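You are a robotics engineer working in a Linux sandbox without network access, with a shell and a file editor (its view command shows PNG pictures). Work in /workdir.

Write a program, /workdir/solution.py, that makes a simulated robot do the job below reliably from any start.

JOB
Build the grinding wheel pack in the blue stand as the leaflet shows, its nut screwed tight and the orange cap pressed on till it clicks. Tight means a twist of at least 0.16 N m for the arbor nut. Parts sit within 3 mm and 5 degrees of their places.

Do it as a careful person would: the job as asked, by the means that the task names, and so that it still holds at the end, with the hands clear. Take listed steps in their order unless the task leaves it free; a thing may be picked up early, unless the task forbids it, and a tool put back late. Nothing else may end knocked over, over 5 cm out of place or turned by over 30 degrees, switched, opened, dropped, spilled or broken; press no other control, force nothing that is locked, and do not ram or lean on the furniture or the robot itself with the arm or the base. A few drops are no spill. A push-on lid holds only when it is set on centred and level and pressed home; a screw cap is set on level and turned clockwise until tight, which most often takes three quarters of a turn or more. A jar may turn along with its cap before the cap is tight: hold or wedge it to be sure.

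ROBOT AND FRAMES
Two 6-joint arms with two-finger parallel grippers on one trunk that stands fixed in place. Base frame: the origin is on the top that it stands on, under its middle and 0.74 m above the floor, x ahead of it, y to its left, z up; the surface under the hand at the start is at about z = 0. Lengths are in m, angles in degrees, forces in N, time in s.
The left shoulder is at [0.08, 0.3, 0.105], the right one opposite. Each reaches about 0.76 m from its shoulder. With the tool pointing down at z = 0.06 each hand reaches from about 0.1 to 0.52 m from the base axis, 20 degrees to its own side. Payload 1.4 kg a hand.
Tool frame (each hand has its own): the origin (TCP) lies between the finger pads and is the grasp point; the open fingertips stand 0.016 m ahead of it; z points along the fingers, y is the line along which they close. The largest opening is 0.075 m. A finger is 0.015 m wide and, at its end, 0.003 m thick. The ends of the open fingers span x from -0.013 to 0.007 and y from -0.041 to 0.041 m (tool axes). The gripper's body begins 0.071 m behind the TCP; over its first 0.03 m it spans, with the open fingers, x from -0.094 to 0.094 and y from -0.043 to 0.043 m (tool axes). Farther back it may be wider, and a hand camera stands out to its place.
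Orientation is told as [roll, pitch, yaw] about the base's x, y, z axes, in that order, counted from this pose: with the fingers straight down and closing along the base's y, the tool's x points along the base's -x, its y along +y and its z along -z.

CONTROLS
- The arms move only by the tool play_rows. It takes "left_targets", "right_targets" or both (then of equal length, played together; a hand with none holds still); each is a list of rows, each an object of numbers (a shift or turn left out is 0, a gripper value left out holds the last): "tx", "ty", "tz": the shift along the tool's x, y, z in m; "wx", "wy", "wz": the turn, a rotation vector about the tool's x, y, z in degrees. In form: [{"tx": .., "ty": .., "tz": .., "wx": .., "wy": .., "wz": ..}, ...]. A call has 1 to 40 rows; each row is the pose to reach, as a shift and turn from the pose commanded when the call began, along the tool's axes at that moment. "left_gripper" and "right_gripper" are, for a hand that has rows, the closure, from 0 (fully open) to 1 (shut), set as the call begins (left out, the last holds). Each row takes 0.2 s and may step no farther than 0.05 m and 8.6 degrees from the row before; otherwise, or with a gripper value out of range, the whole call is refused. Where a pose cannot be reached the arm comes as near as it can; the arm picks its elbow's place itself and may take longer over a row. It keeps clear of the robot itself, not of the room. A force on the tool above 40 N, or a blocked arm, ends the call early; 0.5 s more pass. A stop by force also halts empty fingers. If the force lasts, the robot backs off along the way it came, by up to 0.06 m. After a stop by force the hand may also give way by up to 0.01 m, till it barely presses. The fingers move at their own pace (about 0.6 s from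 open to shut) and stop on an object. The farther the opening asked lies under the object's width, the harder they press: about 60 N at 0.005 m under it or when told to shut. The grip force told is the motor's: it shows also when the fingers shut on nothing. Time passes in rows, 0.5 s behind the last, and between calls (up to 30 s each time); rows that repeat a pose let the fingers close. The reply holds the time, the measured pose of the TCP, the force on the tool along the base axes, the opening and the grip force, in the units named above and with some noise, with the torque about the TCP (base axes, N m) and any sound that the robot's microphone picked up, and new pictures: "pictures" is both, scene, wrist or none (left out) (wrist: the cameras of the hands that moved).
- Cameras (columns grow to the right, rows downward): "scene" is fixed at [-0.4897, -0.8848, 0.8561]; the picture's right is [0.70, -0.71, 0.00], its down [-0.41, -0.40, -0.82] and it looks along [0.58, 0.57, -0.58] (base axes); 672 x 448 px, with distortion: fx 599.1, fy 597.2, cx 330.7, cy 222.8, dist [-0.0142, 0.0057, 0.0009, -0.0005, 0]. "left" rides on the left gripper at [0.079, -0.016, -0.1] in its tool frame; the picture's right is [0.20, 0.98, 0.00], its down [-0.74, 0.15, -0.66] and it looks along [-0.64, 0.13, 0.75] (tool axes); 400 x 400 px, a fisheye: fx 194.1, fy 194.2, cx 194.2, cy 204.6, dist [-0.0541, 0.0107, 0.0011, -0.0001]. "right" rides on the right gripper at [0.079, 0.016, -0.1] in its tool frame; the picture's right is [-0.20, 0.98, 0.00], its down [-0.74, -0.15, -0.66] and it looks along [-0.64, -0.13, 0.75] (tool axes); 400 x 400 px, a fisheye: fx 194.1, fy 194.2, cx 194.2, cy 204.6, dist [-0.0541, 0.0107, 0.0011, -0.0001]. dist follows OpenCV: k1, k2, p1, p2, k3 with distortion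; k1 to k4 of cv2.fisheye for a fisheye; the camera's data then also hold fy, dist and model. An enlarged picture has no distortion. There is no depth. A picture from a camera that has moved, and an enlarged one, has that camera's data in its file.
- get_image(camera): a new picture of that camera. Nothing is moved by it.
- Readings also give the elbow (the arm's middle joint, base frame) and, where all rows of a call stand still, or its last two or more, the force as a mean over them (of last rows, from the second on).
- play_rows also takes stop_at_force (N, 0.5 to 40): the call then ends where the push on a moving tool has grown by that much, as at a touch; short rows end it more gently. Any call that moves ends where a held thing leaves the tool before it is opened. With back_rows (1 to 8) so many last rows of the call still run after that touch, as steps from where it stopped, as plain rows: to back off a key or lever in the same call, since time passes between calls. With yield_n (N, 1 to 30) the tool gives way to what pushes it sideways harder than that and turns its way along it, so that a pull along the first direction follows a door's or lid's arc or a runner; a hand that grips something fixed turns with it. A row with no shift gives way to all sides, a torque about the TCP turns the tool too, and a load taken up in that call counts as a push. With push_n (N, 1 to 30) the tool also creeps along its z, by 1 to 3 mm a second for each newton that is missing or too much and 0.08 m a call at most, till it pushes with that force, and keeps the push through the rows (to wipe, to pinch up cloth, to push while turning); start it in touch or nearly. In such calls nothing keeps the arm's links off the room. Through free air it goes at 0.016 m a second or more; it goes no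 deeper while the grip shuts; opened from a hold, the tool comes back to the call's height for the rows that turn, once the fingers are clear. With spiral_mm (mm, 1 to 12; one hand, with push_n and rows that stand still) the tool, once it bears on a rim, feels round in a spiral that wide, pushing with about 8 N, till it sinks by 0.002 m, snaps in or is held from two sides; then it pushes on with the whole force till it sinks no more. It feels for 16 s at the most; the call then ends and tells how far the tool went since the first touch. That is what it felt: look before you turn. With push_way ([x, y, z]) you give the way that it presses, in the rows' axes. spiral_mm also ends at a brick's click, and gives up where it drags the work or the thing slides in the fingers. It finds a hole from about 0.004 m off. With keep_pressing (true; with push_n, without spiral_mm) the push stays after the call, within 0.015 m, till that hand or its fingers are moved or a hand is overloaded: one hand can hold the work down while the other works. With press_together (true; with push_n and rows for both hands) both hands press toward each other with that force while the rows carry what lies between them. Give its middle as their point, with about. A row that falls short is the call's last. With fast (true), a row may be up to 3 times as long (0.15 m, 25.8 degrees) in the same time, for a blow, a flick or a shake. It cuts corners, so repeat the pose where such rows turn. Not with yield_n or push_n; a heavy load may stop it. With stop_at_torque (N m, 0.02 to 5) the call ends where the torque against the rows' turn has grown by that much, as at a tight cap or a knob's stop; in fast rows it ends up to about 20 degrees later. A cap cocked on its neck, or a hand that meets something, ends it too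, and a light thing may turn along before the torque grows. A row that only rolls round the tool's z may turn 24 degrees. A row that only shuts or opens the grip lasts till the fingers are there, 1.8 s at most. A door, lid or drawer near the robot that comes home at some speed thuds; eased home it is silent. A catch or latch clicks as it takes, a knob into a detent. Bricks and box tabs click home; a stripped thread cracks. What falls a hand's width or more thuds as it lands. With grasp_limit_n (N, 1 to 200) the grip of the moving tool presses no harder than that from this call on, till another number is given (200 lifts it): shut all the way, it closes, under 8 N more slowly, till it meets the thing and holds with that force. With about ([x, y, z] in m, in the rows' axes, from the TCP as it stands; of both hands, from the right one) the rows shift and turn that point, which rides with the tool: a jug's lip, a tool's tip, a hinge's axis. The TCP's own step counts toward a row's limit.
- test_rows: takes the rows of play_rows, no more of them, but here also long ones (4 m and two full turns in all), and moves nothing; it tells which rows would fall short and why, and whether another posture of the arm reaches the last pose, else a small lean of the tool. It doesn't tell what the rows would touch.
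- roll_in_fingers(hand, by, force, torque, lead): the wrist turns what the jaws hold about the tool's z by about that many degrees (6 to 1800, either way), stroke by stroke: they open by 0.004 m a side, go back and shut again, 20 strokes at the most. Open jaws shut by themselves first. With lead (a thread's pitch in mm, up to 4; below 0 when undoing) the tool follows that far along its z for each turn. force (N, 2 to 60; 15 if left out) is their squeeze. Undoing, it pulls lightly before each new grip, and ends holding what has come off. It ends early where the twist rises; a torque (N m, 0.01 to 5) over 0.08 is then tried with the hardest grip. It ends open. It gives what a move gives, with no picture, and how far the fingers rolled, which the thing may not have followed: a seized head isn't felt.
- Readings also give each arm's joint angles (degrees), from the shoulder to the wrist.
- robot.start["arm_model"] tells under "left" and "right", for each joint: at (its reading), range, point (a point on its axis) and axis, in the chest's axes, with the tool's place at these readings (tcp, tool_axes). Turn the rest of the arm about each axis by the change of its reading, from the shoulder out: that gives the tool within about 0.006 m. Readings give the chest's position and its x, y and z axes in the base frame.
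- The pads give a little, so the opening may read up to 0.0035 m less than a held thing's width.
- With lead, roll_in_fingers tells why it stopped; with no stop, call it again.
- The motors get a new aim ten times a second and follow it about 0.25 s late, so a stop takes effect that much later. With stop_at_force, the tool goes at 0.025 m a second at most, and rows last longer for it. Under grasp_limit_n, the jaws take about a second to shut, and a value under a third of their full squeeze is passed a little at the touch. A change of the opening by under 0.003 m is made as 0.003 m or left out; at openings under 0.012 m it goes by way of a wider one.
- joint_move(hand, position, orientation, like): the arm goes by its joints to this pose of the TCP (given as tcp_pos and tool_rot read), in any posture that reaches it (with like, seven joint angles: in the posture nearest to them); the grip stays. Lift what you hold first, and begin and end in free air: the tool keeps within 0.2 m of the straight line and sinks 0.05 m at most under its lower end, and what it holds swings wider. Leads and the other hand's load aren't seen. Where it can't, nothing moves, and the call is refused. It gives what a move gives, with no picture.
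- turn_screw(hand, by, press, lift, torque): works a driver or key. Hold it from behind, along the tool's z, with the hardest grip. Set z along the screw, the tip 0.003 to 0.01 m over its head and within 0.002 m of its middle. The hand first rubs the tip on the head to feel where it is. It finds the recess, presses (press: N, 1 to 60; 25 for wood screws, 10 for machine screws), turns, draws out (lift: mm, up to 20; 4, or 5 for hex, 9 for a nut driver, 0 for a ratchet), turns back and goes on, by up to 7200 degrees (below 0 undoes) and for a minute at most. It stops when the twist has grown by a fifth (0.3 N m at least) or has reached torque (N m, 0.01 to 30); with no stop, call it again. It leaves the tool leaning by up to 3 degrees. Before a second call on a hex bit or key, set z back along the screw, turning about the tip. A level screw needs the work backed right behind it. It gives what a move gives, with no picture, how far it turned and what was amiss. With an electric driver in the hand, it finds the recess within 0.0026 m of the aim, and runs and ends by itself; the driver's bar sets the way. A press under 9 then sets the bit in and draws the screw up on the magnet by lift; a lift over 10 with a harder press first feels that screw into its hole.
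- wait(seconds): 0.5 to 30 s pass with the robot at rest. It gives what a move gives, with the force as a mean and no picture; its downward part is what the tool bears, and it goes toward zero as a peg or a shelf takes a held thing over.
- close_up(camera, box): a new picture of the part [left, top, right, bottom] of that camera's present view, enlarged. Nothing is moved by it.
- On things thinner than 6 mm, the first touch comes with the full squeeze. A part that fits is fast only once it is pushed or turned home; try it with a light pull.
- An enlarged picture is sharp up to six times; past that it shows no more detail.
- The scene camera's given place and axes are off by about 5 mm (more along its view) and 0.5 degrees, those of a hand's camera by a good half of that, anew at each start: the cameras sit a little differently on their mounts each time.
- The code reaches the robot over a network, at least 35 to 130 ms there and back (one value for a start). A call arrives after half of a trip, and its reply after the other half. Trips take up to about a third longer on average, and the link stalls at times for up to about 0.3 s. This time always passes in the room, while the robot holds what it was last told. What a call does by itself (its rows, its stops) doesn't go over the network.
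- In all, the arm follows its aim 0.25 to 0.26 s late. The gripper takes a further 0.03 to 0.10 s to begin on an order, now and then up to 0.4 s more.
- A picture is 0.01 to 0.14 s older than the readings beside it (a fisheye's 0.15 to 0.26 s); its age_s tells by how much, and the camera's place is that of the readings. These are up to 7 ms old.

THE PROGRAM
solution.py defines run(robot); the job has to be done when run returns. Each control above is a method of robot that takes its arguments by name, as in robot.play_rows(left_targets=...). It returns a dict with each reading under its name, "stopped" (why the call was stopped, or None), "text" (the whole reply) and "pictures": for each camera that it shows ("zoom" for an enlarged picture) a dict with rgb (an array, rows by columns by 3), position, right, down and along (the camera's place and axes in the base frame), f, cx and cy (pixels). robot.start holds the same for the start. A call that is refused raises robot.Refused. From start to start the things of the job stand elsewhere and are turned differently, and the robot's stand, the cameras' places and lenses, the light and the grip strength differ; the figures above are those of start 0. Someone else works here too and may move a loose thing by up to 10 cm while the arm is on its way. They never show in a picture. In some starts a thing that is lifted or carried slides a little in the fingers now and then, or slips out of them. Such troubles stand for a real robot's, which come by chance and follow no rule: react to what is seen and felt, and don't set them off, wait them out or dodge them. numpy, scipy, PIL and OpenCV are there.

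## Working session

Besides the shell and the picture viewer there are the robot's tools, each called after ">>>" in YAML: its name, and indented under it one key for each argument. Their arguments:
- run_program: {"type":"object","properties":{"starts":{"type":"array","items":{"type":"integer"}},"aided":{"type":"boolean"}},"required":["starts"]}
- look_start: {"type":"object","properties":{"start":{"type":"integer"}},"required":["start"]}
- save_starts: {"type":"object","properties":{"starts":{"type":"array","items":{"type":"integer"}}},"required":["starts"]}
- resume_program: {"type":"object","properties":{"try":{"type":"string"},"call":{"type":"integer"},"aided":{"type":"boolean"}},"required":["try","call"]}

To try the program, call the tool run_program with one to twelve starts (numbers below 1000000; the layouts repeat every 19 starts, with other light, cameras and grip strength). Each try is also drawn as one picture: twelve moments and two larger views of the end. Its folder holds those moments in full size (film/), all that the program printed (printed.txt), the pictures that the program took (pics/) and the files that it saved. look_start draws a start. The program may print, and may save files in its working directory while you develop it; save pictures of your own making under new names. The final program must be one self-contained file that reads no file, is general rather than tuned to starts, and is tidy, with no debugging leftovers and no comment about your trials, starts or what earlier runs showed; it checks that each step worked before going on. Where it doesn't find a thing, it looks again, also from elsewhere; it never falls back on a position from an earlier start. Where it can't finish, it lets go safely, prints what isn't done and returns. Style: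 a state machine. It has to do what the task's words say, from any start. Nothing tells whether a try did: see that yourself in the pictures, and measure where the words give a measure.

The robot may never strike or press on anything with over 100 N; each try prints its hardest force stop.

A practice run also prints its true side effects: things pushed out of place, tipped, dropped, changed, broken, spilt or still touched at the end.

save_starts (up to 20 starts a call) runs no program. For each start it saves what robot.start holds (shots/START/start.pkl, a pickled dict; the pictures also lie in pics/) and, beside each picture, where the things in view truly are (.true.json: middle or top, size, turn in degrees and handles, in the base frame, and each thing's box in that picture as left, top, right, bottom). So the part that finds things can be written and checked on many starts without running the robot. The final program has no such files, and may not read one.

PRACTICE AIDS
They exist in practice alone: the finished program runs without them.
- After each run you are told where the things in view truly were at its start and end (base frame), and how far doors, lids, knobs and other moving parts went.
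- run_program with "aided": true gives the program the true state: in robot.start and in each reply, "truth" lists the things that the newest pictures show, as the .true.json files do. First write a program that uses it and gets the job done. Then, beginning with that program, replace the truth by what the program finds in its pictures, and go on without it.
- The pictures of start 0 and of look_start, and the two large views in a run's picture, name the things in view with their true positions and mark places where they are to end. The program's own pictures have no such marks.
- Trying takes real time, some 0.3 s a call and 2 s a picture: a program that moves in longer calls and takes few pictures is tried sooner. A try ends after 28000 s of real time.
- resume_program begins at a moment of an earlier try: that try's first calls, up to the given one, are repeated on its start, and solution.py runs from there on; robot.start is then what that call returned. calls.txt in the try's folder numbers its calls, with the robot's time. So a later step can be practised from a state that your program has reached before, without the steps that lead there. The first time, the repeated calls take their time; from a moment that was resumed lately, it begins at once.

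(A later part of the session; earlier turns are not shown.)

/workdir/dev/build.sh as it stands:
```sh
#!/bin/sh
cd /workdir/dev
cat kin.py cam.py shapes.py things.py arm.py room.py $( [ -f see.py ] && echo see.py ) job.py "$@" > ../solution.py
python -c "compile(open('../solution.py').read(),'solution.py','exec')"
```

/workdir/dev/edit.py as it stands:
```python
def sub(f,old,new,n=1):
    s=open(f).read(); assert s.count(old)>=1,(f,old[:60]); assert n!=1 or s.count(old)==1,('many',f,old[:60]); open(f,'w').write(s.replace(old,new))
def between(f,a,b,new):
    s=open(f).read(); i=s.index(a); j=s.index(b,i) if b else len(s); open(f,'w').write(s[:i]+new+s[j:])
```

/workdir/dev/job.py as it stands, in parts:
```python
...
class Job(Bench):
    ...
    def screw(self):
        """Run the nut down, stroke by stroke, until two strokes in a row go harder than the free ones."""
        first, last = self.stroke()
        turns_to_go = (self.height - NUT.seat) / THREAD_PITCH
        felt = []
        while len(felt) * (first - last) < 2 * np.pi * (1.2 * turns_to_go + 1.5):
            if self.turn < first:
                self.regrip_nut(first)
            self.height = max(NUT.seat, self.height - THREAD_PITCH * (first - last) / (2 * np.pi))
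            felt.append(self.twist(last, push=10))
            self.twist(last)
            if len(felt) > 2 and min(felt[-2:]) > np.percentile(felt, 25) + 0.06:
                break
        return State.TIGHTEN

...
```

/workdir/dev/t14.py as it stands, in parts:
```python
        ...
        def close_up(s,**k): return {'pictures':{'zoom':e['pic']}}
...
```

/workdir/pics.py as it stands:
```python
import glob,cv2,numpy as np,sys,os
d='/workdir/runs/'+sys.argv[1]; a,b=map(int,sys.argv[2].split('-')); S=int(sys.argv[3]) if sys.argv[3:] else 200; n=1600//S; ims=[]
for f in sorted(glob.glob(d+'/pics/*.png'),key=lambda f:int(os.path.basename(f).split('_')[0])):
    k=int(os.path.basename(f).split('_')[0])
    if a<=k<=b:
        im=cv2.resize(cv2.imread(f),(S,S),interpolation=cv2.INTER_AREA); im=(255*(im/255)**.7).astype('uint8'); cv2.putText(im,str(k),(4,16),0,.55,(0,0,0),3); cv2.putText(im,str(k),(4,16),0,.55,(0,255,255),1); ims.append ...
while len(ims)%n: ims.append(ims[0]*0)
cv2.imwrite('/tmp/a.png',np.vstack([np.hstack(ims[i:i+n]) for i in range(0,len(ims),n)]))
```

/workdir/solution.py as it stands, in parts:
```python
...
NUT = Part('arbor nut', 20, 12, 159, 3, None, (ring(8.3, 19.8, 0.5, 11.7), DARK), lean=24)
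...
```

```bash
cd /workdir/dev; python - <<'EOF'
from edit import *
sub('job.py','''        """Run the nut down, stroke by stroke, until two strokes in a row go harder than the free ones."""''','''        """Run the nut down, stroke by stroke, until it is near its seat and two strokes in a row go harder."""''')
sub('job.py','''            if len(felt) > 2 and min(felt[-2:]) > np.percentile(felt, 25) + 0.06:''','''            if self.height <= NUT.seat and len(felt) > 2 and min(felt[-2:]) > np.percentile(felt, 25) + 0.06:''')
EOF
./build.sh; python /tmp/lint.py; awk 'length>120' ../solution.py; grep -c DEBUG ../solution.py; diff solution_054.py ../solution.py; cp ../solution.py solution_060.py
```

```text
unused ['run', 'calibrate', 'search', 'pick', 'align', 'insert', 'thread', 'screw', 'tighten', 'press', 'check', 'recover']
attrs set()
undef top x
undef top y
undef top z
undef top base
undef top block
1959 lines
0
15a16
> import copy
205,206c206,215
<         self.tone = cv2.GaussianBlur(self.rgb.astype(np.float32), (0, 0), 0.9)
<         self.grain = 1.0 + 1.5 * float(np.median(np.linalg.norm(self.tone[2:] - self.tone[:-2], axis=2)))
---
>         self._set_tone(cv2.GaussianBlur(self.rgb.astype(np.float32), (0, 0), 0.9))
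> 
>     def _set_tone(self, tone):
>         self.tone, self.grain = tone, 1.0 + 1.5 * float(np.median(np.linalg.norm(tone[2:] - tone[:-2], axis=2)))
> 
>     def colours_lit(self):
>         """The picture with all that has a colour made lighter, so that a black thing stands out from its shadow."""
>         lit = copy.copy(self)
>         lit._set_tone(self.tone + 2 * np.ptp(cv2.GaussianBlur(self.tone, (0, 0), 1.5), axis=2, keepdims=True))
>         return lit
768a778
>     view = view.colours_lit() if solids is NUT.solids else view
1367c1377,1379
<     def look_at(self, part, guess, doubt, covers=()):
---
>     def look_at(self, part, guess, doubt, covers=(), slide=0.0):
>         """The pose of a part that should be about at `guess`, or up to `slide` farther down its own axis."""
>         guesses = [guess @ pose(position=-UP * way) for way in np.arange(0.0, slide + 0.001, 0.008)]
1369c1381
<         view = self.arm.zoom(apply(guess, part.outline(spare)))
---
>         view = self.arm.zoom(np.concatenate([apply(placed, part.outline(spare)) for placed in guesses]))
1371c1383
<         fit = locate_part(view, part, guess, doubt)
---
>         fit = max((locate_part(view, part, placed, doubt) for placed in guesses), key=lambda fit: fit.match)
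1377c1389
<         """See how the held part sits in the fingers, where it may have slid."""
---
>         """See how the held part sits in the fingers. It may have slid; the heavy arbor, while it hangs, a long way."""
1379a1392
>         slide = 0.032 if arm.part is ARBOR and 0 < lean_of(arm.hold) < 0.9 and tilt(guess) < TOPPLED else 0.0
1381c1394
<             placed = self.look_at(arm.part, guess, spread(0.003, turn))
---
>             placed = self.look_at(arm.part, guess, spread(0.003, turn), slide=slide)
1383c1396
<             placed = self.look_at(arm.part, guess, spread(0.007, 0.3))
---
>             placed = self.look_at(arm.part, guess, spread(0.007, 0.3), slide=slide)
1524c1537
<         """Bring a hand over the part for the best grasp that it can get to. A setback on the way counts against it."""
---
>         """Bring a hand over the part for the best grasp that it can get to, and note that grasp as tried."""
1538c1551
<                     return self.tried.pop()
---
>                     return grasp
1592c1605,1620
<         return -0.005 < self.arm.gap - grip_width(part) < 0.002
---
>         """Whether the fingers' gap suits the part; the arbor may hang by its thinner, threaded end."""
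>         return -(0.009 if part is ARBOR else 0.005) < self.arm.gap - grip_width(part) < 0.002
> 
>     def lift(self, grasp, placed):
>         """Lift the gripped part clear of where it lay. An arbor that slides down to its thread is set back."""
>         arm, part = self.arm, grasp.part
>         lifted = grasp.tool(placed, 0.045 if part is ARBOR else 0.028)
>         arm.glide(lifted, free=False)
>         arm.settle(lifted, 0.012, 0.008, free=False)
>         if part is ARBOR and arm.gap < grip_width(part) - 0.004:
>             arm.glide(grasp.tool(placed, 0.028), 0.004, free=False)
>             self.let_go()
>             self.note(part, placed)
>             raise Setback('the arbor slid in the fingers')
>         if self.is_over_stand(placed):
>             self.back_off()
1659c1687
< PATIENCE = 24  # how often a state may be entered for one part
---
> PATIENCE = 30  # how often a state may be entered for one part
1746a1775
>         self.tried.pop()
1748d1776
<         self.tried.append(grasp)
1760,1764c1788
<         lifted = grasp.tool(placed, 0.045 if part is ARBOR else 0.028)
<         arm.glide(lifted, free=False)
<         arm.settle(lifted, 0.012, 0.008, free=False)
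<         if self.is_over_stand(placed):
<             self.back_off()
---
>         self.lift(grasp, placed)
1830c1854
<         """Run the nut down, stroke by stroke, until two strokes in a row go harder than the free ones."""
---
>         """Run the nut down, stroke by stroke, until it is near its seat and two strokes in a row go harder."""
1840c1864
<             if len(felt) > 2 and min(felt[-2:]) > np.percentile(felt, 25) + 0.06:
---
>             if self.height <= NUT.seat and len(felt) > 2 and min(felt[-2:]) > np.percentile(felt, 25) + 0.06:
1915c1939,1941
<         return State.MAP if isinstance(self.trouble, NoWay) else State.PICK
---
>         if isinstance(self.trouble, NoWay):
>             return State.MAP
>         return State.PICK if part in self.lying else State.SEARCH
```

>>> run_program:
  starts: [124,125,126,127,128,129,130,131,132,133,134,135]

```text
start 124: the program ran to its end; ended at 1013 s after 508 calls; force stops 0; side effects: none; picture: runs/060_start124/film.png
truly, at the start (base frame, m): arbor stand middle [0.319, -0.179, 0.023], turned -94.0 degrees; grinding arbor middle [0.362, -0.495, 0.087], turned -90.0 degrees; red spacer middle [0.457, -0.529, 0.005], turned -178.0 degrees; gold flat wheel middle [0.216, 0.002, 0.013], turned 110.0 degrees; blue spacer middle [0.225, -0.629, 0.008], turned 13.0 degrees; green bevel wheel middle [0.348, 0.127, 0.014], turned -93.0 degrees; red spacer middle [0.122, -0.508, 0.005], turned -77.0 degrees; purple cup wheel middle [0.21, 0.086, 0.015], turned 168.0 degrees; yellow spacer middle [0.359, -0.348, 0.019], turned -32.0 degrees; brass washer middle [0.394, 0.027, 0.01], turned -123.0 degrees; arbor nut middle [0.368, -0.043, 0.014], turned 175.0 degrees; thread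 cap middle [0.234, -0.424, 0.016], turned -92.0 degrees; duster middle [0.286, 0.342, 0.023], its own corners [[0.331, 0.38, 0.001], [0.387, 0.284, 0.002], [0.283, 0.356, 0.058], [0.262, 0.445, 0.001]], 23% lying open; spacer board middle [0.32, -0.41, 0.015], turned -90.0 degrees; leaflet middle [0.569, -0.166, 0.133], turned -93.0 degrees; wheel board middle [0.301, 0.044, 0.007], turned -93.0 degrees
truly, at the end (base frame, m): arbor stand middle [0.319, -0.179, 0.023], turned -94.0 degrees; gold flat wheel middle [0.32, -0.18, 0.08], turned -134.0 degrees; green bevel wheel middle [0.32, -0.18, 0.106], turned 33.0 degrees; purple cup wheel middle [0.32, -0.18, 0.131], turned -78.0 degrees; yellow spacer middle [0.32, -0.18, 0.139], turned 165.0 degrees; brass washer middle [0.32, -0.18, 0.154], turned 15.0 degrees; arbor nut middle [0.319, -0.18, 0.165], turned 11.0 degrees; thread cap middle [0.319, -0.18, 0.181], turned -7.0 degrees; duster middle [0.286, 0.342, 0.023], its own corners [[0.331, 0.38, 0.001], [0.387, 0.284, 0.002], [0.283, 0.356, 0.058], [0.262, 0.445, 0.001]], 23% lying open; spacer board middle [0.32, -0.41, 0.015], turned -90.0 degrees; wheel board middle [0.301, 0.044, 0.007], turned -93.0 degrees
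The nut was turned with a twist of 0.29 N m.
The wheel pack is built, and its cap has clicked.

start 125: the program ran to its end; ended at 1207 s after 601 calls; force stops 0; side effects: none; picture: runs/060_start125/film.png
truly, at the start (base frame, m): arbor stand middle [0.293, -0.179, 0.023], turned -90.0 degrees; grinding arbor middle [0.354, -0.494, 0.087], turned -94.0 degrees; gold flat wheel middle [0.373, -0.042, 0.013], turned 7.0 degrees; green bevel wheel middle [0.363, 0.155, 0.014], turned -90.0 degrees; red spacer middle [0.288, -0.648, 0.005], turned 27.0 degrees; purple cup wheel middle [0.111, -0.097, 0.009], turned 176.0 degrees; yellow spacer middle [0.391, -0.295, 0.019], turned -69.0 degrees; brass washer middle [0.094, 0.098, 0.004], turned -94.0 degrees; arbor nut middle [0.563, 0.131, 0.006], turned -109.0 degrees; thread cap middle [0.126, -0.24, 0.008], turned -60.0 degrees; duster middle [0.286, 0.342, 0.023], its own corners [[0.331, 0.38, 0.001], [0.387, 0.284, 0.002], [0.283, 0.356, 0.058], [0.262, 0.445, 0.001]], 23% lying open; spacer board middle [0.317, -0.406, 0.015], turned -94.0 degrees; leaflet middle [0.573, -0.162, 0.133], turned -87.0 degrees; wheel board middle [0.32, 0.07, 0.007], turned -90.0 degrees
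truly, at the end (base frame, m): arbor stand middle [0.293, -0.179, 0.023], turned -90.0 degrees; grinding arbor middle [0.293, -0.179, 0.103], turned 118.0 degrees; red spacer middle [0.293, -0.179, 0.117], turned 89.0 degrees; gold flat wheel middle [0.293, -0.179, 0.08], turned 138.0 degrees; blue spacer middle [0.293, -0.179, 0.093], turned -136.0 degrees; green bevel wheel middle [0.293, -0.179, 0.106], turned 34.0 degrees; red spacer middle [0.293, -0.179, 0.07], turned -99.0 degrees; purple cup wheel middle [0.293, -0.179, 0.131], turned -37.0 degrees; yellow spacer middle [0.293, -0.179, 0.139], turned 108.0 degrees; brass washer middle [0.293, -0.179, 0.154], turned -9.0 degrees; arbor nut middle [0.293, -0.179, 0.165], turned -4.0 degrees; thread cap middle [0.293, -0.179, 0.181], turned -29.0 degrees; duster middle [0.286, 0.342, 0.023], its own corners [[0.331, 0.38, 0.001], [0.387, 0.284, 0.002], [0.283, 0.356, 0.058], [0.262, 0.445, 0.001]], 23% lying open; spacer board middle [0.317, -0.406, 0.015], turned -94.0 degrees; wheel board middle [0.32, 0.07, 0.007], turned -90.0 degrees
The nut was turned with a twist of 0.22 N m.
The wheel pack is built, and its cap has clicked.

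start 126: the program ran to its end; ended at 1085 s after 542 calls; force stops 0; side effects: none; picture: runs/060_start126/film.png
truly, at the start (base frame, m): arbor stand middle [0.295, 0.012, 0.023], turned -88.0 degrees; grinding arbor middle [0.363, -0.295, 0.087], turned -90.0 degrees; red spacer middle [0.479, -0.233, 0.005], turned -108.0 degrees; gold flat wheel middle [0.114, 0.152, 0.005], turned 170.0 degrees; blue spacer middle [0.244, -0.353, 0.012], turned 24.0 degrees; green bevel wheel middle [0.368, 0.338, 0.014], turned -90.0 degrees; red spacer middle [0.411, -0.405, 0.005], turned 126.0 degrees; purple cup wheel middle [0.38, 0.183, 0.017], turned 2.0 degrees; yellow spacer middle [0.223, -0.168, 0.016], turned 96.0 degrees; brass washer middle [0.495, 0.406, 0.004], turned 43.0 degrees; arbor nut middle [0.292, 0.193, 0.014], turned -32.0 degrees; thread cap middle [0.422, -0.145, 0.008], turned -118.0 degrees; wheel board middle [0.326, 0.253, 0.007], turned -90.0 degrees; spacer board middle [0.32, -0.21, 0.015], turned -90.0 degrees; duster middle [0.286, 0.542, 0.023], its own corners [[0.331, 0.58, 0.001], [0.387, 0.484, 0.002], [0.283, 0.556, 0.058], [0.262, 0.645, 0.001]], 23% lying open; leaflet middle [0.583, 0.022, 0.133], turned -95.0 degrees
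truly, at the end (base frame, m): arbor stand middle [0.295, 0.012, 0.023], turned -88.0 degrees; grinding arbor middle [0.295, 0.012, 0.103], turned 164.0 degrees; gold flat wheel middle [0.295, 0.012, 0.08], turned -26.0 degrees; green bevel wheel middle [0.294, 0.012, 0.106], turned 57.0 degrees; purple cup wheel middle [0.294, 0.012, 0.131], turned 176.0 degrees; yellow spacer middle [0.294, 0.012, 0.139], turned -39.0 degrees; brass washer middle [0.294, 0.012, 0.154], turned -177.0 degrees; arbor nut middle [0.295, 0.012, 0.165], turned -142.0 degrees; thread cap middle [0.295, 0.012, 0.181], turned -68.0 degrees; duster middle [0.286, 0.542, 0.023], its own corners [[0.331, 0.58, 0.001], [0.387, 0.484, 0.002], [0.283, 0.556, 0.058], [0.262, 0.645, 0.001]], 23% lying open; wheel board middle [0.326, 0.253, 0.007], turned -90.0 degrees; spacer board middle [0.32, -0.21, 0.015], turned -90.0 degrees
The nut was turned with a twist of 0.29 N m.
The wheel pack is built, and its cap has clicked.

start 127: the program ran to its end; ended at 1103 s after 525 calls; force stops 0; side effects: none; picture: runs/060_start127/film.png
truly, at the start (base frame, m): arbor stand middle [0.318, -0.088, 0.023], turned -88.0 degrees; grinding arbor middle [0.363, -0.395, 0.087], turned -90.0 degrees; gold flat wheel middle [0.072, 0.078, 0.005], turned 6.0 degrees; blue spacer middle [0.154, -0.114, 0.008], turned 140.0 degrees; green bevel wheel middle [0.38, 0.244, 0.014], turned -90.0 degrees; red spacer middle [0.235, -0.401, 0.013], turned -26.0 degrees; purple cup wheel middle [0.155, 0.063, 0.009], turned 97.0 degrees; yellow spacer middle [0.235, -0.343, 0.019], turned -81.0 degrees; brass washer middle [0.163, 0.22, 0.004], turned 143.0 degrees; arbor nut middle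 [0.36, 0.069, 0.014], turned 62.0 degrees; thread cap middle [0.309, -0.271, 0.016], turned 153.0 degrees; spacer board middle [0.32, -0.31, 0.015], turned -90.0 degrees; wheel board middle [0.338, 0.159, 0.007], turned -90.0 degrees; duster middle [0.286, 0.442, 0.023], its own corners [[0.331, 0.48, 0.001], [0.387, 0.384, 0.002], [0.283, 0.456, 0.058], [0.262, 0.545, 0.001]], 23% lying open; leaflet middle [0.584, -0.06, 0.133], turned -91.0 degrees
truly, at the end (base frame, m): arbor stand middle [0.318, -0.088, 0.023], turned -88.0 degrees; grinding arbor middle [0.318, -0.088, 0.103], turned 140.0 degrees; gold flat wheel middle [0.318, -0.088, 0.08], turned -120.0 degrees; green bevel wheel middle [0.318, -0.088, 0.106], turned 39.0 degrees; purple cup wheel middle [0.318, -0.088, 0.131], turned -79.0 degrees; yellow spacer middle [0.318, -0.088, 0.139], turned 176.0 degrees; brass washer middle [0.318, -0.088, 0.154], turned -124.0 degrees; arbor nut middle [0.318, -0.088, 0.165], turned -82.0 degrees; thread cap middle [0.318, -0.088, 0.181], turned -174.0 degrees; duster middle [0.286, 0.442, 0.023], its own corners [[0.331, 0.48, 0.001], [0.387, 0.384, 0.002], [0.283, 0.456, 0.058], [0.262, 0.545, 0.001]], 23% lying open; spacer board middle [0.32, -0.31, 0.015], turned -90.0 degrees; wheel board middle [0.338, 0.159, 0.007], turned -90.0 degrees
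The nut was turned with a twist of 0.26 N m.
The wheel pack is built, and its cap has clicked.

start 128: the program ran to its end; ended at 1171 s after 774 calls; force stops 0; side effects: none; picture: runs/060_start128/film.png
truly, at the start (base frame, m): arbor stand middle [0.221, -0.13, 0.023], turned -97.0 degrees; grinding arbor middle [0.313, -0.445, 0.087], turned -90.0 degrees; red spacer middle [0.296, -0.585, 0.005], turned 154.0 degrees; gold flat wheel middle [0.185, 0.056, 0.013], turned -168.0 degrees; blue spacer middle [0.058, -0.464, 0.008], turned -158.0 degrees; green bevel wheel middle [0.306, 0.198, 0.014], turned -89.0 degrees; red spacer middle [0.346, -0.237, 0.013], turned -58.0 degrees; purple cup wheel middle [0.12, 0.162, 0.009], turned 142.0 degrees; yellow spacer middle [0.341, -0.089, 0.011], turned -76.0 degrees; brass washer middle [0.33, 0.071, 0.012], turned 165.0 degrees; arbor nut middle [0.221, 0.231, 0.014], turned 140.0 degrees; thread cap middle [0.198, -0.443, 0.016], turned -159.0 degrees; spacer board middle [0.27, -0.36, 0.015], turned -90.0 degrees; duster middle [0.236, 0.392, 0.023], its own corners [[0.281, 0.43, 0.001], [0.337, 0.334, 0.002], [0.233, 0.406, 0.058], [0.212, 0.495, 0.001]], 23% lying open; leaflet middle [0.507, -0.101, 0.133], turned -86.0 degrees; wheel board middle [0.264, 0.112, 0.007], turned -89.0 degrees
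truly, at the end (base frame, m): arbor stand middle [0.221, -0.13, 0.023], turned -97.0 degrees; grinding arbor middle [0.177, -0.399, 0.021], turned -104.0 degrees; red spacer middle [0.296, -0.585, 0.005], turned 154.0 degrees; gold flat wheel middle [0.185, 0.056, 0.013], turned -168.0 degrees; blue spacer middle [0.058, -0.464, 0.008], turned -158.0 degrees; green bevel wheel middle [0.306, 0.198, 0.014], turned -89.0 degrees; red spacer middle [0.346, -0.237, 0.013], turned -58.0 degrees; purple cup wheel middle [0.12, 0.162, 0.009], turned 142.0 degrees; brass washer middle [0.33, 0.071, 0.012], turned 165.0 degrees; arbor nut middle [0.221, 0.231, 0.014], turned 140.0 degrees; thread cap middle [0.185, -0.457, 0.016], turned -160.0 degrees; duster middle [0.236, 0.392, 0.023], its own corners [[0.281, 0.43, 0.001], [0.337, 0.334, 0.002], [0.233, 0.406, 0.058], [0.212, 0.495, 0.001]], 23% lying open; spacer board middle [0.27, -0.36, 0.015], turned -90.0 degrees; wheel board middle [0.264, 0.112, 0.007], turned -89.0 degrees
Setback with the arbor: the arbor is not on the stand
Not done (the arbor was not found): arbor, first red spacer, gold flat wheel, blue spacer, green bevel wheel, second red spacer, purple cup wheel, yellow spacer, brass washer, arbor nut, orange cap

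start 129: the program ran to its end; ended at 1135 s after 549 calls; force stops 0; side effects: none; picture: runs/060_start129/film.png
truly, at the start (base frame, m): arbor stand middle [0.297, 0.033, 0.023], turned -88.0 degrees; grinding arbor middle [0.363, -0.295, 0.087], turned -90.0 degrees; red spacer middle [0.458, -0.275, 0.005], turned -28.0 degrees; gold flat wheel middle [0.289, 0.206, 0.013], turned -168.0 degrees; blue spacer middle [0.282, -0.185, 0.016], turned -101.0 degrees; green bevel wheel middle [0.354, 0.338, 0.014], turned -92.0 degrees; red spacer middle [0.227, -0.415, 0.005], turned -70.0 degrees; purple cup wheel middle [0.232, 0.361, 0.017], turned -21.0 degrees; yellow spacer middle [0.254, -0.088, 0.019], turned 14.0 degrees; brass washer middle [0.357, 0.454, 0.004], turned 174.0 degrees; arbor nut middle [0.527, 0.308, 0.006], turned 37.0 degrees; thread cap middle [0.087, -0.138, 0.008], turned -150.0 degrees; wheel board middle [0.309, 0.254, 0.007], turned -92.0 degrees; spacer board middle [0.32, -0.21, 0.015], turned -90.0 degrees; duster middle [0.286, 0.542, 0.023], its own corners [[0.331, 0.58, 0.001], [0.387, 0.484, 0.002], [0.283, 0.556, 0.058], [0.262, 0.645, 0.001]], 23% lying open; leaflet middle [0.574, 0.04, 0.133], turned -90.0 degrees
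truly, at the end (base frame, m): arbor stand middle [0.297, 0.033, 0.023], turned -88.0 degrees; gold flat wheel middle [0.297, 0.032, 0.08], turned 5.0 degrees; green bevel wheel middle [0.297, 0.032, 0.106], turned 12.0 degrees; purple cup wheel middle [0.297, 0.033, 0.131], turned 40.0 degrees; yellow spacer middle [0.297, 0.033, 0.139], turned 178.0 degrees; brass washer middle [0.297, 0.033, 0.154], turned 4.0 degrees; arbor nut middle [0.297, 0.033, 0.165], turned -80.0 degrees; thread cap middle [0.297, 0.033, 0.181], turned -146.0 degrees; duster middle [0.286, 0.542, 0.023], its own corners [[0.331, 0.58, 0.001], [0.387, 0.484, 0.002], [0.283, 0.556, 0.058], [0.262, 0.645, 0.001]], 23% lying open; wheel board middle [0.309, 0.254, 0.007], turned -92.0 degrees; spacer board middle [0.32, -0.21, 0.015], turned -90.0 degrees
Setback with the gold flat wheel: stopped in row 6 (left hand): the held thing left the tool; the commanded pose is now the measured one
Setback with the brass washer: stopped in row 7 (left hand): the held thing left the tool; the commanded pose is now the measured one
The nut was turned with a twist of 0.26 N m.
The wheel pack is built, and its cap has clicked.

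start 130: the program ran to its end; ended at 1165 s after 593 calls; force stops 0; side effects: none; picture: runs/060_start130/film.png
truly, at the start (base frame, m): arbor stand middle [0.287, -0.168, 0.023], turned -86.0 degrees; grinding arbor middle [0.363, -0.495, 0.087], turned -90.0 degrees; red spacer middle [0.22, -0.435, 0.009], turned 99.0 degrees; gold flat wheel middle [0.235, 0.162, 0.013], turned 116.0 degrees; blue spacer middle [0.282, -0.381, 0.016], turned -164.0 degrees; green bevel wheel middle [0.362, 0.155, 0.014], turned -90.0 degrees; red spacer middle [0.412, -0.227, 0.005], turned -50.0 degrees; purple cup wheel middle [0.135, 0.014, 0.009], turned 132.0 degrees; yellow spacer middle [0.359, -0.552, 0.015], turned -96.0 degrees; brass washer middle [0.421, -0.047, 0.009], turned -91.0 degrees; arbor nut middle [0.506, 0.169, 0.006], turned 139.0 degrees; thread cap middle [0.191, -0.286, 0.008], turned -36.0 degrees; duster middle [0.286, 0.342, 0.023], its own corners [[0.331, 0.38, 0.001], [0.387, 0.284, 0.002], [0.283, 0.356, 0.058], [0.262, 0.445, 0.001]], 23% lying open; spacer board middle [0.32, -0.41, 0.015], turned -90.0 degrees; leaflet middle [0.575, -0.164, 0.133], turned -91.0 degrees; wheel board middle [0.32, 0.07, 0.007], turned -90.0 degrees
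truly, at the end (base frame, m): arbor stand middle [0.287, -0.168, 0.023], turned -86.0 degrees; grinding arbor middle [0.288, -0.167, 0.103], turned 120.0 degrees; red spacer middle [0.288, -0.167, 0.07], turned -90.0 degrees; gold flat wheel middle [0.288, -0.167, 0.08], turned -125.0 degrees; blue spacer middle [0.288, -0.167, 0.093], turned 55.0 degrees; green bevel wheel middle [0.288, -0.167, 0.106], turned 20.0 degrees; red spacer middle [0.288, -0.167, 0.117], turned 106.0 degrees; purple cup wheel middle [0.288, -0.167, 0.131], turned 153.0 degrees; yellow spacer middle [0.288, -0.167, 0.139], turned -145.0 degrees; brass washer middle [0.288, -0.167, 0.154], turned 62.0 degrees; arbor nut middle [0.288, -0.167, 0.165], turned -120.0 degrees; thread cap middle [0.288, -0.167, 0.181], turned 78.0 degrees; duster middle [0.286, 0.342, 0.023], its own corners [[0.331, 0.38, 0.001], [0.387, 0.284, 0.002], [0.283, 0.356, 0.058], [0.262, 0.445, 0.001]], 23% lying open; spacer board middle [0.32, -0.41, 0.015], turned -90.0 degrees; wheel board middle [0.32, 0.07, 0.007], turned -90.0 degrees
Setback with the yellow spacer: the yellow spacer is not where it was expected
Setback with the arbor nut: stopped in row 7 (left hand): the held thing left the tool; the commanded pose is now the measured one
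The nut was turned with a twist of 0.22 N m.
The wheel pack is built, and its cap has clicked.

start 131: the simulator could not run this start; take another

start 132: the program ran to its end; ended at 1108 s after 551 calls; force stops 0; side effects: none; picture: runs/060_start132/film.png
truly, at the start (base frame, m): arbor stand middle [0.284, 0.113, 0.023], turned -94.0 degrees; grinding arbor middle [0.363, -0.195, 0.087], turned -90.0 degrees; red spacer middle [0.239, -0.286, 0.005], turned -64.0 degrees; gold flat wheel middle [0.314, 0.297, 0.013], turned 25.0 degrees; blue spacer middle [0.571, -0.129, 0.008], turned 160.0 degrees; green bevel wheel middle [0.363, 0.455, 0.014], turned -90.0 degrees; red spacer middle [0.174, -0.06, 0.005], turned -8.0 degrees; purple cup wheel middle [0.162, 0.332, 0.009], turned 86.0 degrees; yellow spacer middle [0.401, -0.074, 0.019], turned -23.0 degrees; brass washer middle [0.392, 0.334, 0.012], turned 37.0 degrees; arbor nut middle [0.487, 0.39, 0.006], turned 172.0 degrees; thread cap middle [0.336, -0.297, 0.008], turned 89.0 degrees; wheel board middle [0.32, 0.37, 0.007], turned -90.0 degrees; spacer board middle [0.32, -0.11, 0.015], turned -90.0 degrees; leaflet middle [0.582, 0.125, 0.133], turned -87.0 degrees; duster middle [0.286, 0.642, 0.023], its own corners [[0.331, 0.68, 0.001], [0.387, 0.584, 0.002], [0.283, 0.656, 0.058], [0.262, 0.745, 0.001]], 23% lying open
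truly, at the end (base frame, m): arbor stand middle [0.284, 0.113, 0.023], turned -95.0 degrees; gold flat wheel middle [0.284, 0.113, 0.08], turned 116.0 degrees; green bevel wheel middle [0.284, 0.113, 0.106], turned -16.0 degrees; purple cup wheel middle [0.284, 0.113, 0.131], turned 159.0 degrees; yellow spacer middle [0.284, 0.113, 0.139], turned 154.0 degrees; brass washer middle [0.284, 0.113, 0.154], turned 137.0 degrees; arbor nut middle [0.284, 0.113, 0.165], turned 18.0 degrees; thread cap middle [0.284, 0.113, 0.181], turned 151.0 degrees; duster middle [0.286, 0.642, 0.023], its own corners [[0.331, 0.68, 0.001], [0.387, 0.584, 0.002], [0.283, 0.656, 0.058], [0.262, 0.745, 0.001]], 23% lying open; wheel board middle [0.32, 0.37, 0.007], turned -90.0 degrees; spacer board middle [0.32, -0.11, 0.015], turned -90.0 degrees
The nut was turned with a twist of 0.23 N m.
The wheel pack is built, and its cap has clicked.

start 133: the program ran to its end; ended at 1220 s after 591 calls; force stops 0; side effects: none; picture: runs/060_start133/film.png
truly, at the start (base frame, m): arbor stand middle [0.298, -0.087, 0.023], turned -88.0 degrees; grinding arbor middle [0.363, -0.395, 0.087], turned -90.0 degrees; red spacer middle [0.398, -0.262, 0.013], turned 62.0 degrees; gold flat wheel middle [0.388, 0.064, 0.013], turned 117.0 degrees; blue spacer middle [0.411, -0.088, 0.008], turned -166.0 degrees; green bevel wheel middle [0.363, 0.255, 0.014], turned -90.0 degrees; red spacer middle [0.228, -0.253, 0.011], turned 53.0 degrees; purple cup wheel middle [0.16, 0.065, 0.009], turned -88.0 degrees; yellow spacer middle [0.137, -0.247, 0.011], turned 71.0 degrees; brass washer middle [0.49, 0.229, 0.004], turned 126.0 degrees; arbor nut middle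 [0.082, 0.131, 0.006], turned 92.0 degrees; thread cap middle [0.162, -0.507, 0.008], turned 155.0 degrees; spacer board middle [0.32, -0.31, 0.015], turned -90.0 degrees; wheel board middle [0.32, 0.17, 0.007], turned -90.0 degrees; duster middle [0.286, 0.442, 0.023], its own corners [[0.331, 0.48, 0.001], [0.387, 0.384, 0.002], [0.283, 0.456, 0.058], [0.262, 0.545, 0.001]], 23% lying open; leaflet middle [0.568, -0.076, 0.133], turned -95.0 degrees
truly, at the end (base frame, m): arbor stand middle [0.298, -0.087, 0.023], turned -88.0 degrees; grinding arbor middle [0.298, -0.087, 0.103], turned 111.0 degrees; red spacer middle [0.298, -0.087, 0.07], turned -129.0 degrees; gold flat wheel middle [0.298, -0.087, 0.08], turned -103.0 degrees; blue spacer middle [0.298, -0.087, 0.093], turned -47.0 degrees; green bevel wheel middle [0.298, -0.087, 0.106], turned -22.0 degrees; red spacer middle [0.298, -0.087, 0.117], turned -94.0 degrees; purple cup wheel middle [0.298, -0.087, 0.131], turned 68.0 degrees; yellow spacer middle [0.298, -0.087, 0.139], turned 38.0 degrees; brass washer middle [0.298, -0.087, 0.154], turned -139.0 degrees; arbor nut middle [0.298, -0.087, 0.165], turned -139.0 degrees; thread cap middle [0.298, -0.087, 0.181], turned -102.0 degrees; wheel board middle [0.32, 0.17, 0.007], turned -90.0 degrees; spacer board middle [0.32, -0.31, 0.015], turned -90.0 degrees
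Setback with the gold flat wheel: the gold flat wheel is not where it was expected
The nut was turned with a twist of 0.25 N m.
The wheel pack is built, and its cap has clicked.

start 134: the program ran to its end; ended at 1069 s after 532 calls; force stops 0; side effects: none; picture: runs/060_start134/film.png
truly, at the start (base frame, m): arbor stand middle [0.31, 0.021, 0.023], turned -92.0 degrees; grinding arbor middle [0.363, -0.295, 0.087], turned -90.0 degrees; red spacer middle [0.262, -0.328, 0.013], turned 22.0 degrees; gold flat wheel middle [0.339, 0.155, 0.013], turned -30.0 degrees; blue spacer middle [0.098, -0.132, 0.008], turned 111.0 degrees; green bevel wheel middle [0.372, 0.346, 0.014], turned -91.0 degrees; red spacer middle [0.459, -0.251, 0.005], turned -8.0 degrees; purple cup wheel middle [0.182, 0.302, 0.009], turned 165.0 degrees; yellow spacer middle [0.2, -0.123, 0.011], turned -24.0 degrees; brass washer middle [0.432, 0.134, 0.008], turned 0.0 degrees; arbor nut middle [0.512, 0.312, 0.006], turned -141.0 degrees; thread cap middle [0.164, -0.011, 0.008], turned 136.0 degrees; wheel board middle [0.328, 0.262, 0.007], turned -91.0 degrees; spacer board middle [0.32, -0.21, 0.015], turned -90.0 degrees; duster middle [0.286, 0.542, 0.023], its own corners [[0.331, 0.58, 0.001], [0.387, 0.484, 0.002], [0.283, 0.556, 0.058], [0.262, 0.645, 0.001]], 23% lying open; leaflet middle [0.566, 0.049, 0.133], turned -91.0 degrees
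truly, at the end (base frame, m): arbor stand middle [0.31, 0.021, 0.023], turned -92.0 degrees; gold flat wheel middle [0.309, 0.021, 0.08], turned 92.0 degrees; green bevel wheel middle [0.309, 0.021, 0.106], turned -5.0 degrees; purple cup wheel middle [0.309, 0.021, 0.131], turned -133.0 degrees; yellow spacer middle [0.309, 0.021, 0.139], turned 137.0 degrees; brass washer middle [0.309, 0.021, 0.154], turned 98.0 degrees; arbor nut middle [0.31, 0.021, 0.165], turned 75.0 degrees; thread cap middle [0.31, 0.021, 0.181], turned 160.0 degrees; duster middle [0.286, 0.542, 0.023], its own corners [[0.331, 0.58, 0.001], [0.387, 0.484, 0.002], [0.283, 0.556, 0.058], [0.262, 0.645, 0.001]], 23% lying open; wheel board middle [0.328, 0.262, 0.007], turned -91.0 degrees; spacer board middle [0.32, -0.21, 0.015], turned -90.0 degrees
The nut was turned with a twist of 0.26 N m.
The wheel pack is built, and its cap has clicked.

start 135: the program ran to its end; ended at 1175 s after 595 calls; force stops 0; side effects: none; picture: runs/060_start135/film.png
truly, at the start (base frame, m): arbor stand middle [0.315, 0.148, 0.023], turned -87.0 degrees; grinding arbor middle [0.363, -0.195, 0.087], turned -90.0 degrees; red spacer middle [0.334, -0.054, 0.013], turned -11.0 degrees; gold flat wheel middle [0.322, 0.278, 0.013], turned 12.0 degrees; blue spacer middle [0.258, -0.284, 0.008], turned 41.0 degrees; green bevel wheel middle [0.363, 0.455, 0.014], turned -90.0 degrees; red spacer middle [0.176, -0.047, 0.005], turned -46.0 degrees; purple cup wheel middle [0.096, 0.475, 0.009], turned 66.0 degrees; yellow spacer middle [0.47, -0.243, 0.011], turned 22.0 degrees; brass washer middle [0.169, 0.247, 0.004], turned -109.0 degrees; arbor nut middle [0.471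, 0.53, 0.006], turned 165.0 degrees; thread cap middle [0.279, -0.195, 0.016], turned 103.0 degrees; wheel board middle [0.32, 0.37, 0.007], turned -90.0 degrees; leaflet middle [0.557, 0.134, 0.133], turned -94.0 degrees; spacer board middle [0.32, -0.11, 0.015], turned -90.0 degrees; duster middle [0.286, 0.642, 0.023], its own corners [[0.331, 0.68, 0.001], [0.387, 0.584, 0.002], [0.283, 0.656, 0.058], [0.262, 0.745, 0.001]], 23% lying open
truly, at the end (base frame, m): arbor stand middle [0.315, 0.147, 0.023], turned -87.0 degrees; grinding arbor middle [0.315, 0.147, 0.103], turned 92.0 degrees; gold flat wheel middle [0.315, 0.147, 0.08], turned 118.0 degrees; blue spacer middle [0.315, 0.147, 0.093], turned -149.0 degrees; green bevel wheel middle [0.316, 0.147, 0.106], turned -16.0 degrees; red spacer middle [0.316, 0.147, 0.07], turned 135.0 degrees; purple cup wheel middle [0.315, 0.147, 0.131], turned 60.0 degrees; yellow spacer middle [0.315, 0.147, 0.139], turned -147.0 degrees; brass washer middle [0.315, 0.147, 0.154], turned -42.0 degrees; arbor nut middle [0.315, 0.147, 0.165], turned -62.0 degrees; thread cap middle [0.315, 0.147, 0.181], turned 159.0 degrees; wheel board middle [0.32, 0.37, 0.007], turned -90.0 degrees; duster middle [0.286, 0.642, 0.023], its own corners [[0.331, 0.68, 0.001], [0.387, 0.584, 0.002], [0.283, 0.656, 0.058], [0.262, 0.745, 0.001]], 23% lying open; spacer board middle [0.32, -0.11, 0.015], turned -90.0 degrees
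Setback with the blue spacer: the blue spacer is not where it was expected
The nut was turned with a twist of 0.27 N m.
The wheel pack is built, and its cap has clicked.
```

```bash
cd /workdir; grep -n test_rows runs/060_start128/calls.txt | head; n=$(grep -m1 test_rows runs/060_start128/calls.txt | cut -d' ' -f1); sed -n "$n,$((n+45))p" runs/060_start128/calls.txt | paste - - - - -; python - <<'EOF'
import glob,os
d='/workdir/runs/060_start128'
calls=[l.split() for l in open(d+'/calls.txt')]; pc=[int(c[0]) for c in calls if c[-1] in('get_image','close_up')]
pics=sorted(int(os.path.basename(p).split('_')[0]) for p in glob.glob(d+'/pics/*.png') if '/000_' not in p)
n=[int(c[0]) for c in calls if c[-1]=='test_rows'][0]
m=[(c,p) for c,p in zip(pc,pics) if c>n][:20]; print(m)
os.system(f'python /workdir/pics.py 060_start128 {m[0][1]}-{m[-1][1]} 320')
EOF
```

```text
87:87 177.4 s test_rows
90:90 179.4 s test_rows
87 177.4 s test_rows	88 179.2 s play_rows	89 179.2 s close_up	90 179.4 s test_rows	91 180.8 s play_rows
92 184.2 s play_rows	93 184.2 s close_up	94 185.7 s play_rows	95 187.1 s play_rows	96 189.1 s play_rows
97 191.4 s play_rows	98 191.5 s close_up	99 196.8 s play_rows	100 198.2 s play_rows	101 198.2 s close_up
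102 198.7 s close_up	103 200.4 s play_rows	104 200.4 s close_up	105 202.9 s play_rows	106 204.9 s play_rows
107 206.4 s play_rows	108 208.0 s play_rows	109 209.8 s play_rows	110 212.4 s play_rows	111 212.5 s close_up
112 212.6 s close_up	113 212.8 s close_up	114 215.1 s play_rows	115 215.1 s get_image	116 215.2 s close_up
117 215.7 s close_up	118 216.7 s close_up	119 217.2 s close_up	120 218.2 s close_up	121 218.8 s close_up
122 220.0 s close_up	123 220.6 s close_up	124 221.7 s close_up	125 222.5 s close_up	126 223.8 s close_up
127 224.8 s close_up	128 226.1 s close_up	129 227.4 s close_up	130 228.7 s close_up	131 230.3 s close_up
132 231.5 s close_up				
[(89, 111), (93, 116), (98, 121), (101, 125), (102, 126), (104, 128), (111, 136), (112, 137), (113, 138), (115, 140), (116, 141), (117, 142), (118, 143), (119, 144), (120, 145), (121, 146), (122, 147), (123, 149), (124, 150), (125, 151)]
```

View /tmp/a.png

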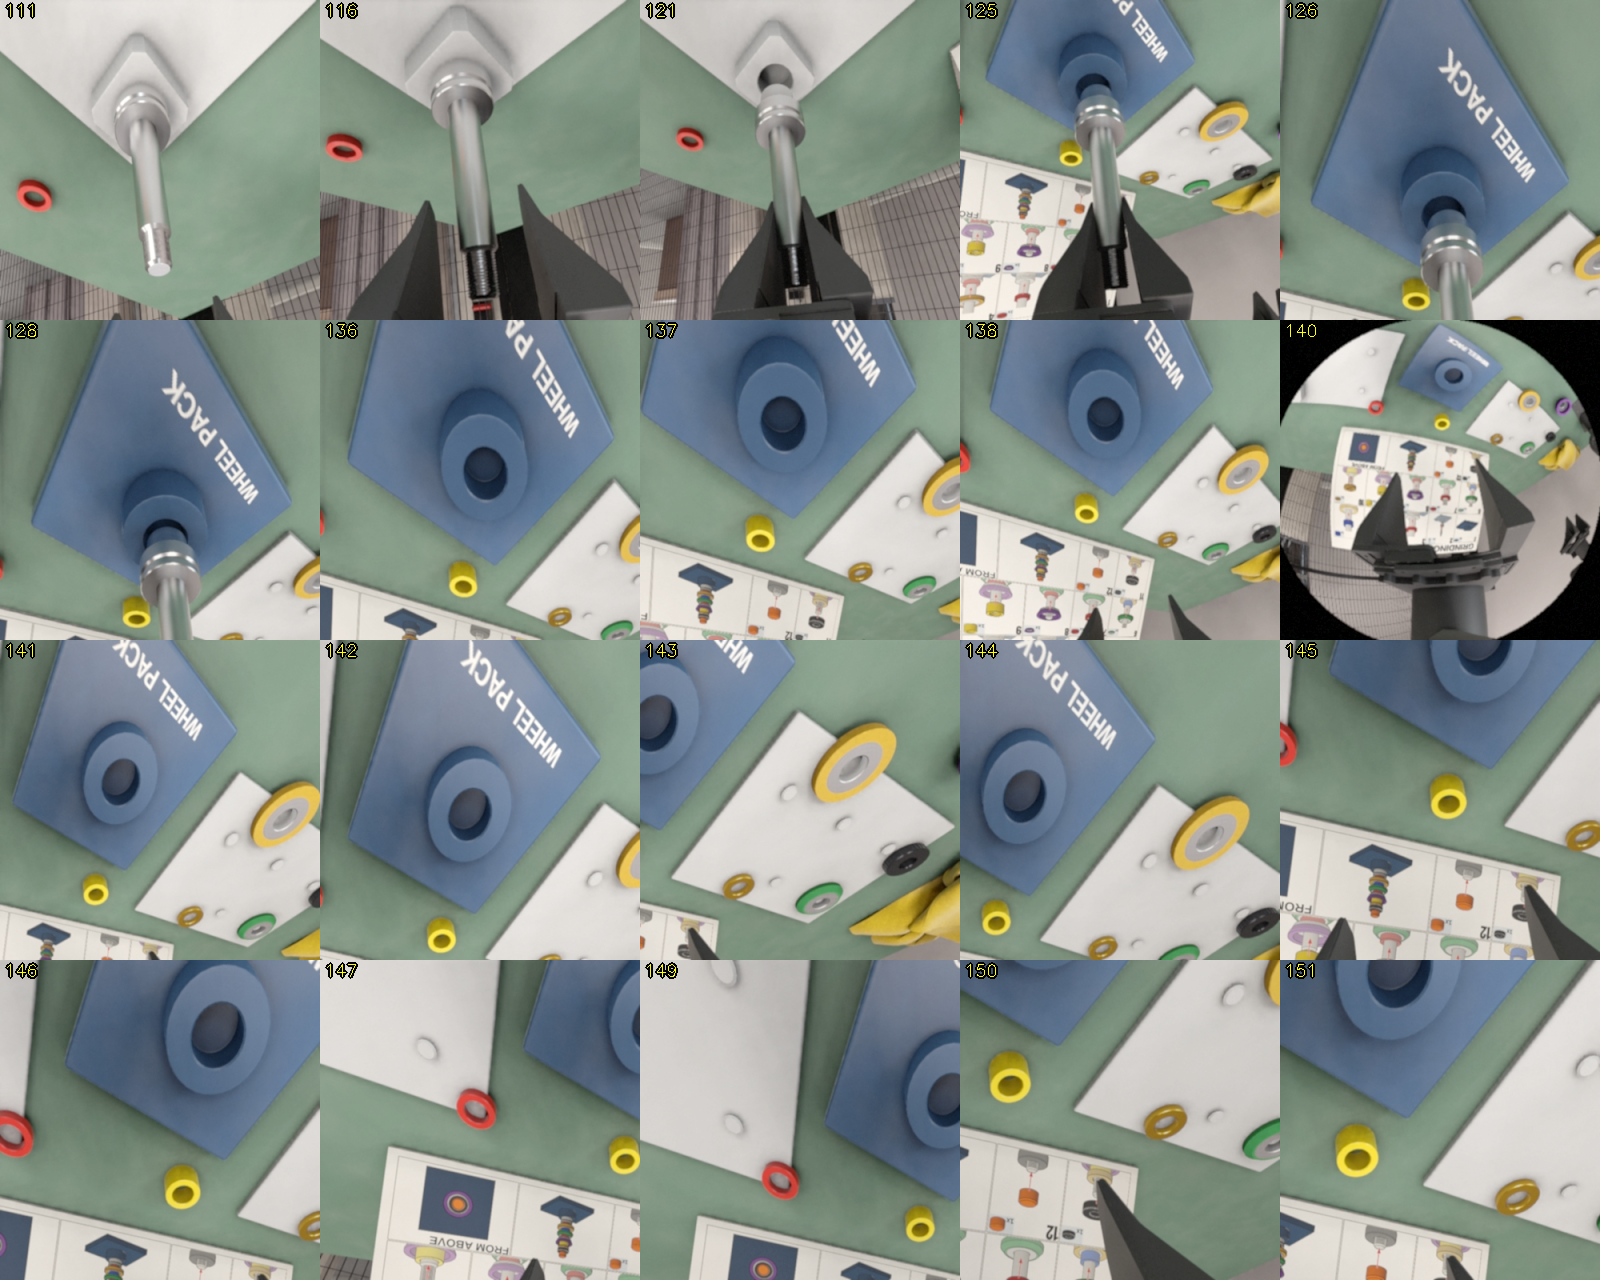

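```bash
cd /workdir/dev; cat > ../solution.py <<'EOF'
def run(robot):
    s=robot.start; print({k:v for k,v in s.items() if k.startswith('right')}, s['text'][:200].split('\n')[0])
    for k in range(2):
        o=robot.close_up(camera='right',box=[100,20,320,240]) if k==0 else robot.close_up(camera='scene',box=[300,130,460,290])
        print([(t['name'],t['centre'],t['tilt']) for t in o['truth'] if 'arbor' in t['name'] and 'nut' not in t['name']])
EOF
cp ../solution.py peek2.py
```

```text
(no output)
```

>>> resume_program:
  try: "060_start128"
  call: 106
  aided: true

```text
start 128: the program ran to its end; ended at 205 s after 2 calls; force stops 0; side effects: arbor is still touched; picture: runs/061_start128/film.png
truly, at the start (base frame, m): arbor stand middle [0.221, -0.13, 0.023], turned -97.0 degrees; grinding arbor middle [0.313, -0.445, 0.087], turned -90.0 degrees; red spacer middle [0.296, -0.585, 0.005], turned 154.0 degrees; gold flat wheel middle [0.185, 0.056, 0.013], turned -168.0 degrees; blue spacer middle [0.058, -0.464, 0.008], turned -158.0 degrees; green bevel wheel middle [0.306, 0.198, 0.014], turned -89.0 degrees; red spacer middle [0.346, -0.237, 0.013], turned -58.0 degrees; purple cup wheel middle [0.12, 0.162, 0.009], turned 142.0 degrees; yellow spacer middle [0.341, -0.089, 0.011], turned -76.0 degrees; brass washer middle [0.33, 0.071, 0.012], turned 165.0 degrees; arbor nut middle [0.221, 0.231, 0.014], turned 140.0 degrees; thread cap middle [0.198, -0.443, 0.016], turned -159.0 degrees; spacer board middle [0.27, -0.36, 0.015], turned -90.0 degrees; duster middle [0.236, 0.392, 0.023], its own corners [[0.281, 0.43, 0.001], [0.337, 0.334, 0.002], [0.233, 0.406, 0.058], [0.212, 0.495, 0.001]], 23% lying open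; leaflet middle [0.507, -0.101, 0.133], turned -86.0 degrees; wheel board middle [0.264, 0.112, 0.007], turned -89.0 degrees
truly, at the end (base frame, m): arbor stand middle [0.221, -0.13, 0.023], turned -97.0 degrees; grinding arbor middle [0.22, -0.132, 0.104], turned -11.0 degrees; red spacer middle [0.296, -0.585, 0.005], turned 154.0 degrees; gold flat wheel middle [0.185, 0.056, 0.013], turned -168.0 degrees; blue spacer middle [0.058, -0.464, 0.008], turned -158.0 degrees; green bevel wheel middle [0.306, 0.198, 0.014], turned -89.0 degrees; red spacer middle [0.346, -0.237, 0.013], turned -58.0 degrees; purple cup wheel middle [0.12, 0.162, 0.009], turned 142.0 degrees; yellow spacer middle [0.341, -0.089, 0.011], turned -76.0 degrees; brass washer middle [0.33, 0.071, 0.012], turned 165.0 degrees; arbor nut middle [0.221, 0.231, 0.014], turned 140.0 degrees; thread cap middle [0.198, -0.443, 0.016], turned -159.0 degrees; duster middle [0.236, 0.392, 0.023], its own corners [[0.281, 0.43, 0.001], [0.337, 0.334, 0.002], [0.233, 0.406, 0.058], [0.212, 0.495, 0.001]], 23% lying open; spacer board middle [0.27, -0.36, 0.015], turned -90.0 degrees; wheel board middle [0.264, 0.112, 0.007], turned -89.0 degrees; leaflet middle [0.507, -0.101, 0.133], turned -86.0 degrees
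{'right_tcp_pos': [0.2168, -0.127, 0.1444], 'right_tool_rot': [-0.2, -33.8, 46.9], 'right_ft_force': [2.6, -0.2, 1.9], 'right_wrist_torque': [-0.22, 0.18, 0.07], 'right_finger_gap': 0.0191, 'right_gripper_force': 49.9, 'right_joint angles': [48.3, -30.3, 0.0, 126.0, 50.6, 91.0, 1.2], 'right_elbow': [-0.015, -0.3851, 0.333], "right joints allow a turn about the tool's z of": [120.0, -130.0]} time_s: 204.9
[('arbor stand', [0.221, -0.13, 0.023], 0), ('grinding arbor', [0.22, -0.132, 0.104], 2)]
[('arbor stand', [0.221, -0.13, 0.023], 0), ('grinding arbor', [0.22, -0.132, 0.104], 2)]
```

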